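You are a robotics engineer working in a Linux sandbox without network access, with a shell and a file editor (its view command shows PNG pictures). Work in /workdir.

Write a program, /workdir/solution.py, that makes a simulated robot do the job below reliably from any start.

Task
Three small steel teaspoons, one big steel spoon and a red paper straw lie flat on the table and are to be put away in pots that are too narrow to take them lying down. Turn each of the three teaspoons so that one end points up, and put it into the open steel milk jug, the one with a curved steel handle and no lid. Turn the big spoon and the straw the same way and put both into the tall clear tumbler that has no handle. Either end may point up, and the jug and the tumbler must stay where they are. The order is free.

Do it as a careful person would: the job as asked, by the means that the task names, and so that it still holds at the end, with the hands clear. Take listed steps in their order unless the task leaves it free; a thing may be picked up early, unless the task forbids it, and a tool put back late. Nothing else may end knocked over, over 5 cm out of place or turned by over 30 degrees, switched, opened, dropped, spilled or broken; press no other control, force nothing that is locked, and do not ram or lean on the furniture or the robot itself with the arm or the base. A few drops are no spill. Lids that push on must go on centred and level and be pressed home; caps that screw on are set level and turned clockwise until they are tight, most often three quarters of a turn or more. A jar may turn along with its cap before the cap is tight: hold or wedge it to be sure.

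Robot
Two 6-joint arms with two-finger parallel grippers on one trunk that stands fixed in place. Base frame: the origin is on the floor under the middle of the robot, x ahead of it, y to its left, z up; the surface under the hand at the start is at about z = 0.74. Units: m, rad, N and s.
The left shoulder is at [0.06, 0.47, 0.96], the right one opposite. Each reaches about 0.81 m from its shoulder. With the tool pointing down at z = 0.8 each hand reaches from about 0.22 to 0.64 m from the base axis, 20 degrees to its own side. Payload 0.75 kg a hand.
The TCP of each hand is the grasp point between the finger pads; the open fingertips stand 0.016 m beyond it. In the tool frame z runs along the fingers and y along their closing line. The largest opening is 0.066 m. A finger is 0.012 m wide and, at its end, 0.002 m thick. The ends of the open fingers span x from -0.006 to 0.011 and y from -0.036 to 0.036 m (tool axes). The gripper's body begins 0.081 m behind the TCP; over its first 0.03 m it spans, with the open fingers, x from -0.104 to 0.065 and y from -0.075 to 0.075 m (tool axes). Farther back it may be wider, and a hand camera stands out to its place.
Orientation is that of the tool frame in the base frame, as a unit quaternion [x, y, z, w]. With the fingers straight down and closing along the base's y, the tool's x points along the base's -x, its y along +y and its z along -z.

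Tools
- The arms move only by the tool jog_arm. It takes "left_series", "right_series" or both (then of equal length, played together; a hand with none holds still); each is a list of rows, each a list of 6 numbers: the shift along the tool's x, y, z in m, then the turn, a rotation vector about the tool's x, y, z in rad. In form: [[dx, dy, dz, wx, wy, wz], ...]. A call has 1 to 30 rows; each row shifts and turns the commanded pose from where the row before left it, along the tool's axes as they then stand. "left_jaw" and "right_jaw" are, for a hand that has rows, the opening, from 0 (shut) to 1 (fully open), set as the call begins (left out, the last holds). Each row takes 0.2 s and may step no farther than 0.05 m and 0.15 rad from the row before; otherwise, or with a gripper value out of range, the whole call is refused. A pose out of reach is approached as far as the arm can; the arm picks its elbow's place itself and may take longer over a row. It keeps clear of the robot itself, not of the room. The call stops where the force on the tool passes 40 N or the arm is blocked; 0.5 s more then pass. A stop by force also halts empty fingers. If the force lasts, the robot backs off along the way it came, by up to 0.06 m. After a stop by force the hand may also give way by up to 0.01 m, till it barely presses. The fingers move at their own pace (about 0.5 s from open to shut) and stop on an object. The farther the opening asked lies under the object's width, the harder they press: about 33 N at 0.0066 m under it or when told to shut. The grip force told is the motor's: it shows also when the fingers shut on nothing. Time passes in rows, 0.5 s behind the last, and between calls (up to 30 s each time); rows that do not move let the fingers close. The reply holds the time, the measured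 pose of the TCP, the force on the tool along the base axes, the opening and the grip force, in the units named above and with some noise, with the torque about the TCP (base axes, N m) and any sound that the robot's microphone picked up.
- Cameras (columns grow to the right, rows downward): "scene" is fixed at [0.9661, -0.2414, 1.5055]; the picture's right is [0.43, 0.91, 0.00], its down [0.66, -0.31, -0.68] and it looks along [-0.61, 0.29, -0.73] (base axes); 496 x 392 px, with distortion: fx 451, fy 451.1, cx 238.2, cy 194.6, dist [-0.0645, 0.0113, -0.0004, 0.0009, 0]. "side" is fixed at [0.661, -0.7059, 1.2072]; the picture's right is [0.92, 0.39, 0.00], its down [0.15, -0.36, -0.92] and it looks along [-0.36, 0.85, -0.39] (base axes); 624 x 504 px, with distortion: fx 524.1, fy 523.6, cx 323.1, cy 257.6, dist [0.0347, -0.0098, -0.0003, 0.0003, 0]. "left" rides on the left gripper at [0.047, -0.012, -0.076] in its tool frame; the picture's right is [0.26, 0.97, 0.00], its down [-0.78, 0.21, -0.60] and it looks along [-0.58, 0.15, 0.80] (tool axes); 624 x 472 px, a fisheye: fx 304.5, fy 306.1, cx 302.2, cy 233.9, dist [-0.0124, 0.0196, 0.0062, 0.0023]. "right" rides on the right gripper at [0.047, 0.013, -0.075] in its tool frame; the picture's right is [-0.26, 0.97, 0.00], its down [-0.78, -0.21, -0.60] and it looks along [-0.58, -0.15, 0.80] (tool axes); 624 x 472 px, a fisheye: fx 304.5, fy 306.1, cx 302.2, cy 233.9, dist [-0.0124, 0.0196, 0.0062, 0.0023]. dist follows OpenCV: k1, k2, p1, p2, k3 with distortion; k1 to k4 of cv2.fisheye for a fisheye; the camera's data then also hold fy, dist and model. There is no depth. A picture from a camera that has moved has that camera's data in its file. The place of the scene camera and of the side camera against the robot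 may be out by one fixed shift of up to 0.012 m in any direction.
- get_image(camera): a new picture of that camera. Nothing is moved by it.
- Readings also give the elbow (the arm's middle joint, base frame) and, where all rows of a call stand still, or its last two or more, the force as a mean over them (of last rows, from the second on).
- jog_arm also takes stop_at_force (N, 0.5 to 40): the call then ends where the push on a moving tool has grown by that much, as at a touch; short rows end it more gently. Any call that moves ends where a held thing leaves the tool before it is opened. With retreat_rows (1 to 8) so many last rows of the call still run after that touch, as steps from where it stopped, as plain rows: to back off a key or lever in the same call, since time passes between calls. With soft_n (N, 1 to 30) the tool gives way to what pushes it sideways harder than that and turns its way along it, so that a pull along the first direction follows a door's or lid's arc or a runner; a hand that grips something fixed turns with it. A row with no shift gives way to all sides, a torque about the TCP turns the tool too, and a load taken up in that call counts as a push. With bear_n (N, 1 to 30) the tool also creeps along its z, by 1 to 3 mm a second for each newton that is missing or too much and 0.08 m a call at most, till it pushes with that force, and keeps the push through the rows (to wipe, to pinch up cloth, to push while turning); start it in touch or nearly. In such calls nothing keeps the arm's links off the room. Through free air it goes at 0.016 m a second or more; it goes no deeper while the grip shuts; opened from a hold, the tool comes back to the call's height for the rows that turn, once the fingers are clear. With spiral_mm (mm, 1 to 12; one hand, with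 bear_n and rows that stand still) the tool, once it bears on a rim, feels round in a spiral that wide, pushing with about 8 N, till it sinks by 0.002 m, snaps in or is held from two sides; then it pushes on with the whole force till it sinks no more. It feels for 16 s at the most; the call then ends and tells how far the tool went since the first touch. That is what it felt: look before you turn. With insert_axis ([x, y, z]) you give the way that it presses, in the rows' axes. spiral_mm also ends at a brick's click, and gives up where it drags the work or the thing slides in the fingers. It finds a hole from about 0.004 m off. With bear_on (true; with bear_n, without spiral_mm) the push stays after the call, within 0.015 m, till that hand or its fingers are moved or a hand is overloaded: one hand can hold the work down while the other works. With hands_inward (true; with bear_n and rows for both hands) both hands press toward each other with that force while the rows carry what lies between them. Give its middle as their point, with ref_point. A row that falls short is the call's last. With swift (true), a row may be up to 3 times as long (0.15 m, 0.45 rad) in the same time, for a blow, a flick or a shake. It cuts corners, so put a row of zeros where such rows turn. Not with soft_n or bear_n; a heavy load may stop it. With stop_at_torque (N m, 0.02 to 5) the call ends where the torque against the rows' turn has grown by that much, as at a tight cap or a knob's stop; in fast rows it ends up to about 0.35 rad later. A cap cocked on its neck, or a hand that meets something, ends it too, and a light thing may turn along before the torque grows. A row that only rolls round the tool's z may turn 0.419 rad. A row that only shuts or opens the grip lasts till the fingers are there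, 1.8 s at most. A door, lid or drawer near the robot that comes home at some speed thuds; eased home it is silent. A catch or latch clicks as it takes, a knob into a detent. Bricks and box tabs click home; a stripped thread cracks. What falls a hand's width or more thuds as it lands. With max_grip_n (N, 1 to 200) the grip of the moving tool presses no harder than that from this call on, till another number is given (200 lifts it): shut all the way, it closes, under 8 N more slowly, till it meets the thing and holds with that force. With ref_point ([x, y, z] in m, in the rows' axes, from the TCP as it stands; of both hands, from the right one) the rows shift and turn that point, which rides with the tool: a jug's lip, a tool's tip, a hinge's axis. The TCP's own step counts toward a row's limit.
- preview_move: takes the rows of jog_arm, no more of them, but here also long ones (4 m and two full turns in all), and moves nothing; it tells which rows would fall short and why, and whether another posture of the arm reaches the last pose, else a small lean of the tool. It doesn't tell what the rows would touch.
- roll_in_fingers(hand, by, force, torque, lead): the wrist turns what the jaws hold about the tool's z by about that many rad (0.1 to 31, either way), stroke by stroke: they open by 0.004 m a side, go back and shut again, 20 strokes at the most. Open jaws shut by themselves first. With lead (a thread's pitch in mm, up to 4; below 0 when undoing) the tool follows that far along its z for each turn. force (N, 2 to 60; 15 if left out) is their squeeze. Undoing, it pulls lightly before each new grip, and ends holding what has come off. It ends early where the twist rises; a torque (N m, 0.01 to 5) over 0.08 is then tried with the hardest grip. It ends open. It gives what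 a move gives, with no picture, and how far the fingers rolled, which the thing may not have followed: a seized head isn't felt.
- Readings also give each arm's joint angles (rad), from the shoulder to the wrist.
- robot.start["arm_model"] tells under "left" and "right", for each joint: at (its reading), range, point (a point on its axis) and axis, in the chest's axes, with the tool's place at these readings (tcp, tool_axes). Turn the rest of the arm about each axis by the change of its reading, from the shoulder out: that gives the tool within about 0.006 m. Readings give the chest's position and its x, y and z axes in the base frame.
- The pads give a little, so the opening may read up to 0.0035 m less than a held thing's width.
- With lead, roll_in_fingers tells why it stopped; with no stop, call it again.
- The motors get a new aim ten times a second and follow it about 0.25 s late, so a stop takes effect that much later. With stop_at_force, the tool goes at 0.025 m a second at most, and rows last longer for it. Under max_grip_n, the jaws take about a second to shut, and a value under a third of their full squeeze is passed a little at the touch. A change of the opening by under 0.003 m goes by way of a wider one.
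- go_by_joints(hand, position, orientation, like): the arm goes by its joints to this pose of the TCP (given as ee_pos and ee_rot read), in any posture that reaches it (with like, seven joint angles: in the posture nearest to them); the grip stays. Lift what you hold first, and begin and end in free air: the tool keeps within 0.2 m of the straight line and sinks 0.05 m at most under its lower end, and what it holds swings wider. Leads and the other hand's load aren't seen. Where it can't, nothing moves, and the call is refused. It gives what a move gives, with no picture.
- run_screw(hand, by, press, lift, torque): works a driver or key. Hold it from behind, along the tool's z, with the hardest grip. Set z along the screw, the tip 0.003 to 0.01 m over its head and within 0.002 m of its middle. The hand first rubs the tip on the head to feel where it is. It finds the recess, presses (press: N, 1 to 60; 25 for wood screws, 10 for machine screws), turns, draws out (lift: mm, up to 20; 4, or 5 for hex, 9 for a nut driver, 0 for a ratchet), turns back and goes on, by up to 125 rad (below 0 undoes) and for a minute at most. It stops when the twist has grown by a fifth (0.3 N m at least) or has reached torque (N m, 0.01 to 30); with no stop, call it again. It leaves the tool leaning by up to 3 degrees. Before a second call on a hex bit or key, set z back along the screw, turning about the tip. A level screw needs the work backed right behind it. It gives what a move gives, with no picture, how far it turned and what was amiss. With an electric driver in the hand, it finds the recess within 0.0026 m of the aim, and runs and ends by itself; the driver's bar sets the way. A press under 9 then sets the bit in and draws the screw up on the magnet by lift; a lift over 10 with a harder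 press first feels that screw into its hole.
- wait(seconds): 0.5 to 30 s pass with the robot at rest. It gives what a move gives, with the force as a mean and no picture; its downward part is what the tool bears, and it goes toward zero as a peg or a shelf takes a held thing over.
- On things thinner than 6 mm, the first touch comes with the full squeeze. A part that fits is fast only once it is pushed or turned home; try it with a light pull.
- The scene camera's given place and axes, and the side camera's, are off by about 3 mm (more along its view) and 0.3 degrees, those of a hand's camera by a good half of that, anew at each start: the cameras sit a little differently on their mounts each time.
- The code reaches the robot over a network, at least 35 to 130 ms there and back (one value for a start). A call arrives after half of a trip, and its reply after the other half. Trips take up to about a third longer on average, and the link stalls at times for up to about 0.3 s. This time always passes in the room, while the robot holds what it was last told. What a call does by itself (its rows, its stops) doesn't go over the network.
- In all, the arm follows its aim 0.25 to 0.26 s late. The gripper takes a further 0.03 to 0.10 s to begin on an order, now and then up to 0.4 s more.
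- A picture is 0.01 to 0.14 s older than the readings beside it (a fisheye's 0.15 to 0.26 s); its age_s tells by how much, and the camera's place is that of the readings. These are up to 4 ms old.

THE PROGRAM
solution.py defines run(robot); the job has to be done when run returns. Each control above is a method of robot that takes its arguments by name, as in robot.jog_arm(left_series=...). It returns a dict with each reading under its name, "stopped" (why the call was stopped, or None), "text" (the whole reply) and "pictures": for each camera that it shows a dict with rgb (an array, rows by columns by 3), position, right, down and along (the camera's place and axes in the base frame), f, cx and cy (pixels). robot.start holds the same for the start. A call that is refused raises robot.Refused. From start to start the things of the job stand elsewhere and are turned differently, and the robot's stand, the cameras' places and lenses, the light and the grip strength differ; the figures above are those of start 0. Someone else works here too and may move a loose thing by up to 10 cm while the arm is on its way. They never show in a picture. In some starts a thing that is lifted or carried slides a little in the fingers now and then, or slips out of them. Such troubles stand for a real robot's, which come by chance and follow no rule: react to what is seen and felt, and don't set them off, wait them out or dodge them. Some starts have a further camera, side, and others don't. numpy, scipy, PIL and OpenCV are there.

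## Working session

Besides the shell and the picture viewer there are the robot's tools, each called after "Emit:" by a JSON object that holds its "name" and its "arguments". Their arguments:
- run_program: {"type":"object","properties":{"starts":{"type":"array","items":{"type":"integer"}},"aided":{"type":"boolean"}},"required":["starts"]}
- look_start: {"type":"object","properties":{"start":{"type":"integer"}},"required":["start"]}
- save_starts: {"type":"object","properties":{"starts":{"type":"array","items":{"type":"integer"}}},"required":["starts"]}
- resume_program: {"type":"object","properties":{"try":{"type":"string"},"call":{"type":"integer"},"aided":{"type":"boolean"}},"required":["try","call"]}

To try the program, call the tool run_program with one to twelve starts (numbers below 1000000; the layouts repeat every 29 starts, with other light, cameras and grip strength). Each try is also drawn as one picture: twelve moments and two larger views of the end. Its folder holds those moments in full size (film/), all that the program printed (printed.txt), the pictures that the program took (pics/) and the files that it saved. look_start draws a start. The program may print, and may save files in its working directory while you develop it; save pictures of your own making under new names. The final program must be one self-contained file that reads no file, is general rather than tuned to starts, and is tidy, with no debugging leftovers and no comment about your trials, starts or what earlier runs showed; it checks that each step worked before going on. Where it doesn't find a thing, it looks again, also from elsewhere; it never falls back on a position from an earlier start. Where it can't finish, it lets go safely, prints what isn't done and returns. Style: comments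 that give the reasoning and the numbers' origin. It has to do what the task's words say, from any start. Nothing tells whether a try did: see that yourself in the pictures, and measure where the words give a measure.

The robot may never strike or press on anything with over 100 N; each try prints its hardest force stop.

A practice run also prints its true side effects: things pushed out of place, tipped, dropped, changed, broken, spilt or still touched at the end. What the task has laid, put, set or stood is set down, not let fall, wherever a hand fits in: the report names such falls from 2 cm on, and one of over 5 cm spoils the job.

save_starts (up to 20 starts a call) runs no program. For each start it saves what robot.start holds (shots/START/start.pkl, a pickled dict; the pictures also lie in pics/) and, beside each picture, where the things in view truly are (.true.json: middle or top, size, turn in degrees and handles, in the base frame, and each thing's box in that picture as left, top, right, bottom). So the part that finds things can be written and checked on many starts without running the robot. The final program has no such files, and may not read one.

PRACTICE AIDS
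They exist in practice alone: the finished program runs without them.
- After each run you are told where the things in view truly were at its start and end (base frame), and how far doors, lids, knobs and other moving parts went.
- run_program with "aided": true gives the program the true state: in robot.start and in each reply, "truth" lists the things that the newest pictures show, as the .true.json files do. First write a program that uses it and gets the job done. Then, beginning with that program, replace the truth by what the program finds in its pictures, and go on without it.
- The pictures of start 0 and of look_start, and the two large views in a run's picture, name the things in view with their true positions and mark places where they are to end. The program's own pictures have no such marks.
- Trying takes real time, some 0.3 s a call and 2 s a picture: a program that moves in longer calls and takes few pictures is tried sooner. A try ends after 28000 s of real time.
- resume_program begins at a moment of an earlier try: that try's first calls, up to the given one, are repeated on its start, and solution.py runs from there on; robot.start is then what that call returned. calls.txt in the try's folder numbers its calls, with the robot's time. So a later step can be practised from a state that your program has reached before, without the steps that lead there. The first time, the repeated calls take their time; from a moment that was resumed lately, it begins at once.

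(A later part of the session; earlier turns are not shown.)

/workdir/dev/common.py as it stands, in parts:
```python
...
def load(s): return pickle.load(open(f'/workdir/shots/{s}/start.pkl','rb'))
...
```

View /workdir/v/m.png

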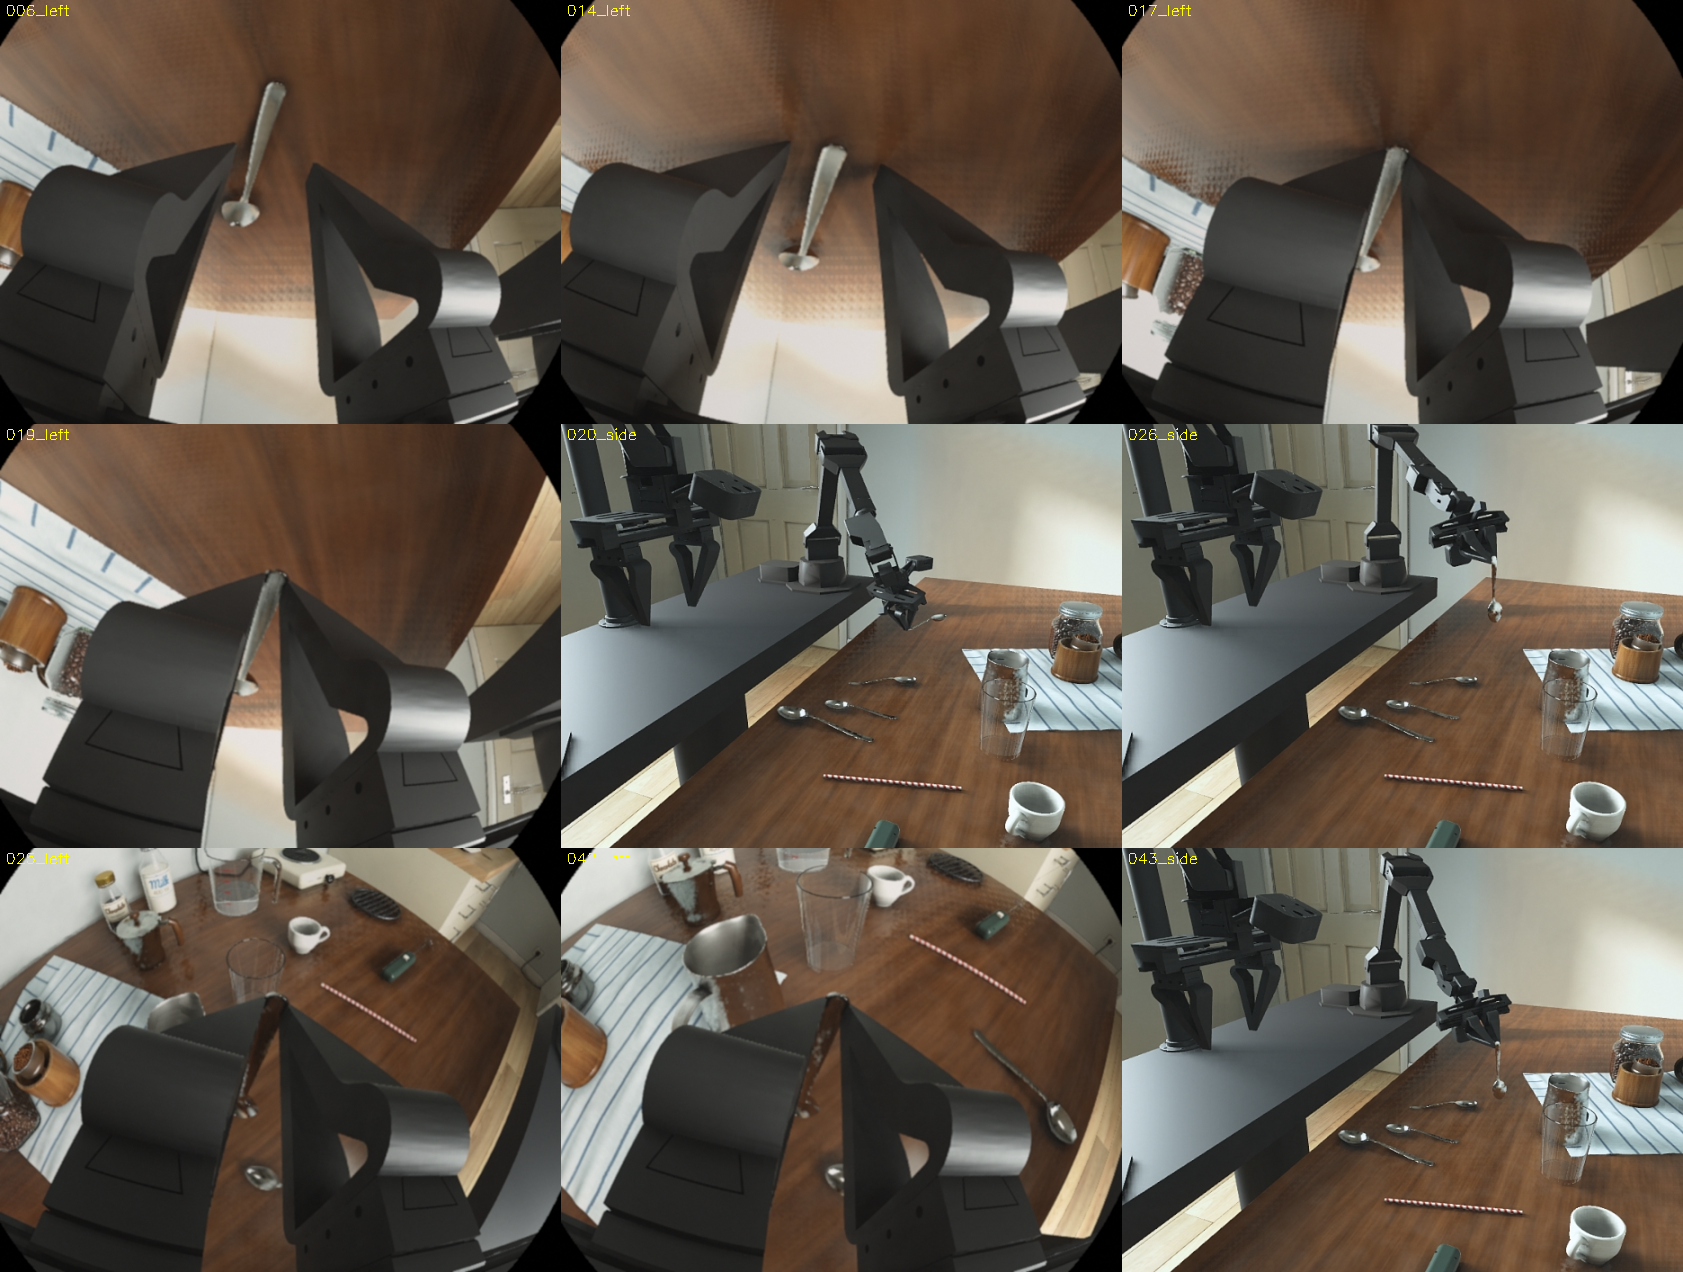

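```bash
cd /workdir; cat > src/10_base.py <<'E'
import cv2
import numpy as np
from scipy.spatial.transform import Rotation

UP = np.array([0.0, 0.0, 1.0])
TABLE = 0.74                  # height of the table top, from the robot's description
FULL_GAP = 0.066              # largest opening of the fingers
FINGERTIP = 0.016             # the fingertips stand this far beyond the TCP
JOINTS = [0, 1, 3, 4, 5, 6]   # of the seven readings, the third is a dummy


class Setback(Exception):
    """A step didn't work out; the caller makes the hands safe and looks again."""


# ---------------------------------------------------------------- geometry

def rot(vector):
    return Rotation.from_rotvec(vector).as_matrix()


def rotvec(matrix):
    return Rotation.from_matrix(matrix).as_rotvec()


def norm(v):
    return np.linalg.norm(v, axis=-1)


def unit(v):
    v = np.asarray(v, float)
    return v / norm(v)[..., None]


def level(heading):
    """The level unit vector(s) of that heading."""
    heading = np.asarray(heading, float)
    return np.stack([np.cos(heading), np.sin(heading), 0 * heading], -1)


def heading_of(v):
    return np.arctan2(v[..., 1], v[..., 0])


def at_height(xy, z):
    xy = np.asarray(xy, float)[..., :2]
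    return np.concatenate([xy, np.zeros_like(xy[..., :1]) + z], -1)


def tool_frame(heading, pitch, roll=0.0):
    """The tool's axes with its -x side toward `heading`, and its fingers swung by `pitch`
    from straight down toward that side; `roll` then leans it about the heading."""
    heading, pitch, roll = np.broadcast_arrays(heading, pitch, roll)
    ahead = level(heading)
    up = np.cos(roll)[..., None] * UP + np.sin(roll)[..., None] * np.cross(ahead, UP)
    cos, sin = np.cos(pitch)[..., None], np.sin(pitch)[..., None]
    x, z = -cos * ahead - sin * up, sin * ahead - cos * up
    return np.stack([x, np.cross(z, x), z], -1)


def hanging_frame(heading, dip):
    """The tool's axes with its -x side down and its fingers pointing toward `heading`,
    `dip` below the level. A thing that sticks out on the -x side then hangs down."""
    return tool_frame(np.asarray(heading) + np.pi, np.asarray(dip) - np.pi / 2)


# ---------------------------------------------------------------- the arms

class Kinematics:
    """Forward and inverse kinematics of one arm, for arrays of postures or poses."""

    def __init__(self, model, chest):
        self.at = np.array(model["at"])[JOINTS]
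        self.limits = np.array(model["range"])[JOINTS]
        self.axes = unit(np.array(model["axis"])[JOINTS])
        self.points = np.array(model["point"])[JOINTS] + chest
        self.tcp = np.array(model["tcp"]) + chest
        self.tool = Rotation.from_matrix(np.array(model["tool_axes"]).T).as_matrix()
        self.shoulder, elbow, wrist = self.points[[1, 2, 4]]
        self.lengths = norm(elbow - self.shoulder), norm(wrist - elbow)
        self.wrist_in_tool = self.tool.T @ (wrist - self.tcp)
        self.azimuth = heading_of(wrist - self.shoulder)
        out = level(self.azimuth)
        self.slopes = [np.arctan2(v[2], v @ out) for v in (elbow - self.shoulder, wrist - elbow)]
        forearm = self.forearm_axes(self.azimuth, self.slopes[1])
        self.signs = np.sign([self.axes[0, 2], self.axes[3] @ forearm[0],
                              self.axes[5] @ self.tool[:, 2]])
        self.straight = forearm @ self.forward(np.r_[self.at[:3], 0, 0, 0])[1]

    @staticmethod
    def forearm_axes(azimuth, slope):
        along = level(azimuth) * np.cos(slope)[..., None] + UP * np.sin(slope)[..., None]
        across = level(azimuth + np.pi / 2)
        return np.stack([along, across, np.cross(along, across)], -2)

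    def forward(self, q):
        """The TCP, the tool's axes, and a point and the direction of each joint's axis."""
        turn, shift, points, axes = np.eye(3), np.zeros(q.shape[:-1] + (3,)), [], []
        for k, (axis, point) in enumerate(zip(self.axes, self.points)):
            points.append(turn @ point + shift)
            angle = (q[..., k] - self.at[k])[..., None, None]
            cross = np.cross(np.eye(3), axis)
            turn = turn @ (np.eye(3) + np.sin(angle) * cross + (1 - np.cos(angle)) * cross @ cross)
            shift = points[-1] - turn @ point
            axes.append(turn @ axis)
        return turn @ self.tcp + shift, turn @ self.tool, np.stack(points, -2), np.stack(axes, -2)

    def inverse(self, tcp, tool):
        """The elbow-up posture with a positive wrist bend, or NaN where there is none.

        Keeping to one branch, 12 degrees clear of the straight wrist, means that no path between
        two postures crosses the singularity, where the arm would pick its own way. The last
        12 mm of reach and 6 degrees of each range are left for corrections."""
        upper, lower = self.lengths
        reach = tcp + tool @ self.wrist_in_tool - self.shoulder
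        span = np.clip(norm(reach), 0.05, upper + lower - 1e-6)
        azimuth, rise = heading_of(reach), np.arcsin(reach[..., 2] / norm(reach))
        first = rise + np.arccos((upper ** 2 + span ** 2 - lower ** 2) / (2 * upper * span))
        second = rise - np.arccos((lower ** 2 + span ** 2 - upper ** 2) / (2 * lower * span))
        m = self.forearm_axes(azimuth, second) @ tool @ self.straight.T
        q = np.stack([self.at[0] + self.signs[0] * (azimuth - self.azimuth),
                      self.at[1] + self.slopes[0] - first,
                      self.at[2] + self.slopes[1] - self.slopes[0] - second + first,
                      self.signs[1] * np.arctan2(m[..., 1, 0], -m[..., 2, 0]),
                      np.arccos(np.clip(m[..., 0, 0], -1, 1)),
                      self.signs[2] * np.arctan2(m[..., 0, 1], m[..., 0, 2])], -1)
        spare = np.minimum(q - self.limits[:, 0], self.limits[:, 1] - q).min(-1)
        good = (span < upper + lower - 0.012) & (spare > np.radians(6)) & (q[..., 4] > np.radians(12))
        return np.where(good[..., None], q, np.nan)
E
cat > src/20_arm.py <<'E'


class Arm:
    """One arm, commanded in true joint angles: the readings plus calibrated offsets."""

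    def __init__(self, robot, name):
        self.robot, self.name = robot, name
        self.side = 1 if name == "left" else -1
        self.kin = Kinematics(robot.start["arm_model"][name], np.array(robot.start["chest position"]))
        # Calibration: joint offsets, a shift of the whole arm, and the camera's turn and shift
        # on its mount.
        self.errors = np.zeros(15)
        # A soft joint with friction rests short of its command: by lag_range[0] after turning
        # backward, by lag_range[1] after turning forward. These first values were read off
        # free moves; settle() keeps them up to date.
        self.lag_range = np.radians([[-0.2, -2.2, -0.9, -0.3, -0.35, -0.4],
                                     [0.15, -0.25, 0.25, 0.3, 0.25, 0.3]])
        self.held = None
        self.note(robot.start)
        self.rebase()

    def note(self, reply):
        self.reply = reply
        self.reading = np.array(reply[self.name + "_joint angles"])[JOINTS]
        self.gap = reply[self.name + "_finger_gap"]

    def rebase(self):
        """Take the measured pose for the commanded one, as the robot does after a stop."""
        self.aim, self.lag = self.reading.copy(), np.zeros(6)
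        self.command = self.kin.forward(self.reading)[:2]

    @property
    def q(self):
        return self.reading + self.errors[:6]

    @property
    def goal(self):
        return self.aim + self.errors[:6]

    def pose(self, q=None):
        tcp, tool = self.kin.forward(self.q if q is None else q)[:2]
        return tcp + self.errors[6:9], tool

    def posture(self, tcp, tool):
        return self.kin.inverse(tcp - self.errors[6:9], tool)

    def line(self, start, tcp, tool=None, step=0.015):
        """Postures along the straight way from the posture `start` to a pose."""
        tcp0, tool0 = self.pose(start)
        turn = np.zeros(3) if tool is None else rotvec(tool @ tool0.T)
        count = int(max(norm(tcp - tcp0) / step, norm(turn) / 0.08)) + 1
        share = np.arange(1, count + 1)[:, None] / count
        return self.posture(tcp0 + share * (tcp - tcp0), rot(share * turn) @ tool0)

    def sweep(self, start, end):
        """Postures from one to another with all joints in step, one row's worth apart."""
        fine = start + np.linspace(0, 1, 21)[:, None] * (end - start)
        tcp, tool = self.pose(fine)
        turns = norm(rotvec(tool[1:] @ tool[:-1].transpose(0, 2, 1)))
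        count = int(20 * max(norm(np.diff(tcp, axis=0)).max() / 0.035, turns.max() / 0.13,
                             np.abs(end - start).max() / 20 / 0.15)) + 1
        return start + np.arange(1, count + 1)[:, None] / count * (end - start)

    def rows_to(self, command):
        """Rows that take the commanded pose to `command`, within the limits of a row."""
        (tcp0, tool0), (tcp, tool) = self.command, command
        turn = rotvec(tool0.T @ tool)
        count = int(max(norm(tcp - tcp0) / 0.048, norm(turn) / 0.145)) + 1
        self.command = command
        return [[*((tool0 @ rot(turn * k / count)).T @ (tcp - tcp0) / count), *(turn / count)]
                for k in range(count)]

    def send(self, rows, gap=None):
        for first in range(0, len(rows), 30):
            order = {self.name + "_series": [[float(v) for v in row] for row in rows[first:first + 30]]}
            if gap is not None:
                order[self.name + "_jaw"] = min(1.0, gap / FULL_GAP)
            self.note(self.robot.jog_arm(**order))
            if self.reply["stopped"] or "as far as the arm can" in self.reply["text"]:
                self.rebase()
                raise Setback(f"the {self.name} arm stopped: {self.reply['stopped'] or 'out of reach'}")

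    def follow(self, postures, gap=None):
        """Go through the postures, commanding each joint ahead by its lag."""
        if np.isnan(postures).any():
            raise Setback(f"the {self.name} arm can't reach that far")
        rows = []
        for aim in postures - self.errors[:6]:
            # The lag swings over to its other end within the first half degree of a reversal.
            self.lag = np.clip(self.lag + 4 * (aim - self.aim), *self.lag_range)
            self.aim = aim
            rows += self.rows_to(self.kin.forward(aim + self.lag)[:2])
        self.send(rows, gap)

    def settle(self, tolerance=0.002):
        """In free air, work off what the joints are still short of their aim."""
        for _ in range(3):
            if norm(self.pose()[0] - self.pose(self.goal)[0]) < tolerance:
                break
            short = self.aim - self.reading
            for k in np.flatnonzero(np.abs(short) > np.radians(0.1)):
                end = int(short[k] > 0)
                # A joint that was already pushed this way shows the true end of its lag range.
                if abs(self.lag[k] - self.lag_range[end, k]) < 1e-6:
                    self.lag_range[end, k] += np.clip(short[k], -0.02, 0.02)
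                self.lag[k] = self.lag_range[end, k]
            self.send(self.rows_to(self.kin.forward(self.aim + self.lag)[:2]))

    def set_gap(self, gap):
        self.send([[0.0] * 6] * 2, gap)
E
cat > dev/rec.py <<'E'


import pickle, time
LOG = []
class Recorder:
    def __init__(s, robot): s._r = robot; s.start = robot.start; s.Refused = robot.Refused; LOG.append(('start', {}, robot.start))
    def __getattr__(s, n):
        f = getattr(s._r, n)
        def g(**kw):
            r = f(**kw); LOG.append((n, kw, r)); return r
        return g
_run = run
def run(robot):
    t = time.process_time()
    try: _run(Recorder(robot))
    finally:
        print('cpu', round(time.process_time() - t, 1)); pickle.dump(LOG, open('log.pkl', 'wb'))
E
cat > dev/e3.py <<'E'

def survey_poses(side):
    r=np.radians
    return [((.27,.10*side,1.02),tool_frame(r(-25*side),r(-10))),
            ((.42,.14*side,1.04),tool_frame(r(-25*side),r(10))),
            ((.56,.13*side,1.04),tool_frame(r(-45*side),r(15))),
            ((.45,.28*side,0.96),tool_frame(r(-90*side),r(15))),
            ((.47,.18*side,1.00),hanging_frame(r(-5*side),r(35))),
            ((.36,.22*side,0.94),tool_frame(r(40*side),r(10))),
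            ((.27,.36*side,1.04),tool_frame(0,r(-10)))]
def run(robot):
    arms=[Arm(robot,h) for h in('left','right')]
    def go(a,p,R):
        q=a.posture(np.array(p),R); a.follow(a.sweep(a.goal,q)); print(a.name,np.degrees(q).round(),((a.pose()[0]-p)*1000).round(1),np.degrees(a.q-q).round(1))
    go(arms[1],*survey_poses(-1)[-1])
    for a in arms:
        for p,R in survey_poses(a.side):
            go(a,p,R); robot.get_image(camera=a.name)
    for c in('scene','side'): robot.get_image(camera=c)
E
cat src/10_base.py src/20_arm.py dev/e3.py dev/rec.py > solution.py
python3 - <<'E'
import sys,pickle; sys.path.insert(0,'/workdir')
from solution import *
class R: start=pickle.load(open('/workdir/shots/0/start.pkl','rb'))
for h in('left','right'):
    a=Arm(R,h); g=a.goal
    for p,T in survey_poses(a.side):
        q=a.posture(np.array(p),T); w=a.sweep(g,q); g=q; print(np.degrees(q).round(),np.abs(a.pose(q)[0]-p).max().round(4),len(w),a.pose(w)[0][:,2].min().round(3))
E
```

```text
[58. 19. 72.  5. 97. 33.] 0.0 4 1.02
[44. 19. 68. -3. 83. 19.] 0.0 5 1.022
numpy/linalg/_linalg.py:2431: RuntimeWarning: invalid value encountered in det
  r = _umath_linalg.det(a, signature=signature)
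Traceback (most recent call last):
  File "<stdin>", line 7, in <module>
  File "/workdir/solution.py", line 188, in sweep
    turns = norm(rotvec(tool[1:] @ tool[:-1].transpose(0, 2, 1)))
                 ~~~~~~^^^^^^^^^^^^^^^^^^^^^^^^^^^^^^^^^^^^^^^^^
  File "/workdir/solution.py", line 23, in rotvec
    return Rotation.from_matrix(matrix).as_rotvec()
           ~~~~~~~~~~~~~~~~~~~~^^^^^^^^
  File "scipy/spatial/transform/_rotation.pyx", line 1159, in scipy.spatial.transform._rotation.Rotation.from_matrix
numpy.linalg.LinAlgError: SVD did not converge
```

```bash
cd /workdir; sed -i 's/((.56,.13\*side,1.04),tool_frame(r(-45\*side),r(15)))/((.54,.15*side,1.04),tool_frame(r(-45*side),r(20)))/' dev/e3.py; cat src/10_base.py src/20_arm.py dev/e3.py dev/rec.py > solution.py
python3 - <<'E'
import sys,pickle; sys.path.insert(0,'/workdir')
from solution import *
class R: start=pickle.load(open('/workdir/shots/0/start.pkl','rb'))
for h in('left','right'):
    a=Arm(R,h); g=a.goal
    for p,T in survey_poses(a.side):
        q=a.posture(np.array(p),T); w=a.sweep(g,q); g=q; print(np.degrees(q).round(),np.abs(a.pose(q)[0]-p).max().round(4),len(w),a.pose(w)[0][:,2].min().round(3))
E
```

```text
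[58. 19. 72.  5. 97. 33.] 0.0 4 1.02
[44. 19. 68. -3. 83. 19.] 0.0 5 1.022
[ 32.  33.  47.   4.  80. -13.] 0.0 4 1.04
[ 20.  13.  93.  15.  69. -75.] 0.0001 8 0.96
[ 48.   8. 108. -66.  38. -91.] 0.0001 17 0.947
[ 45.   9. 102. -11.  68.  89.] 0.0001 32 0.94
[ 24. -17. 112.   4.  94.  24.] 0.0 8 0.955
[58. 19. 72.  5. 97. 33.] 0.0 4 1.02
[44. 19. 68. -3. 83. 19.] 0.0 5 1.022
[ 32.  33.  47.   4.  80. -13.] 0.0001 4 1.04
[ 20.  13.  93.  15.  69. -75.] 0.0001 8 0.96
[ 48.   8. 108. -66.  38. -91.] 0.0001 17 0.947
[ 45.   9. 102. -11.  68.  89.] 0.0 32 0.94
[ 24. -17. 112.   4.  94.  24.] 0.0 8 0.955
```

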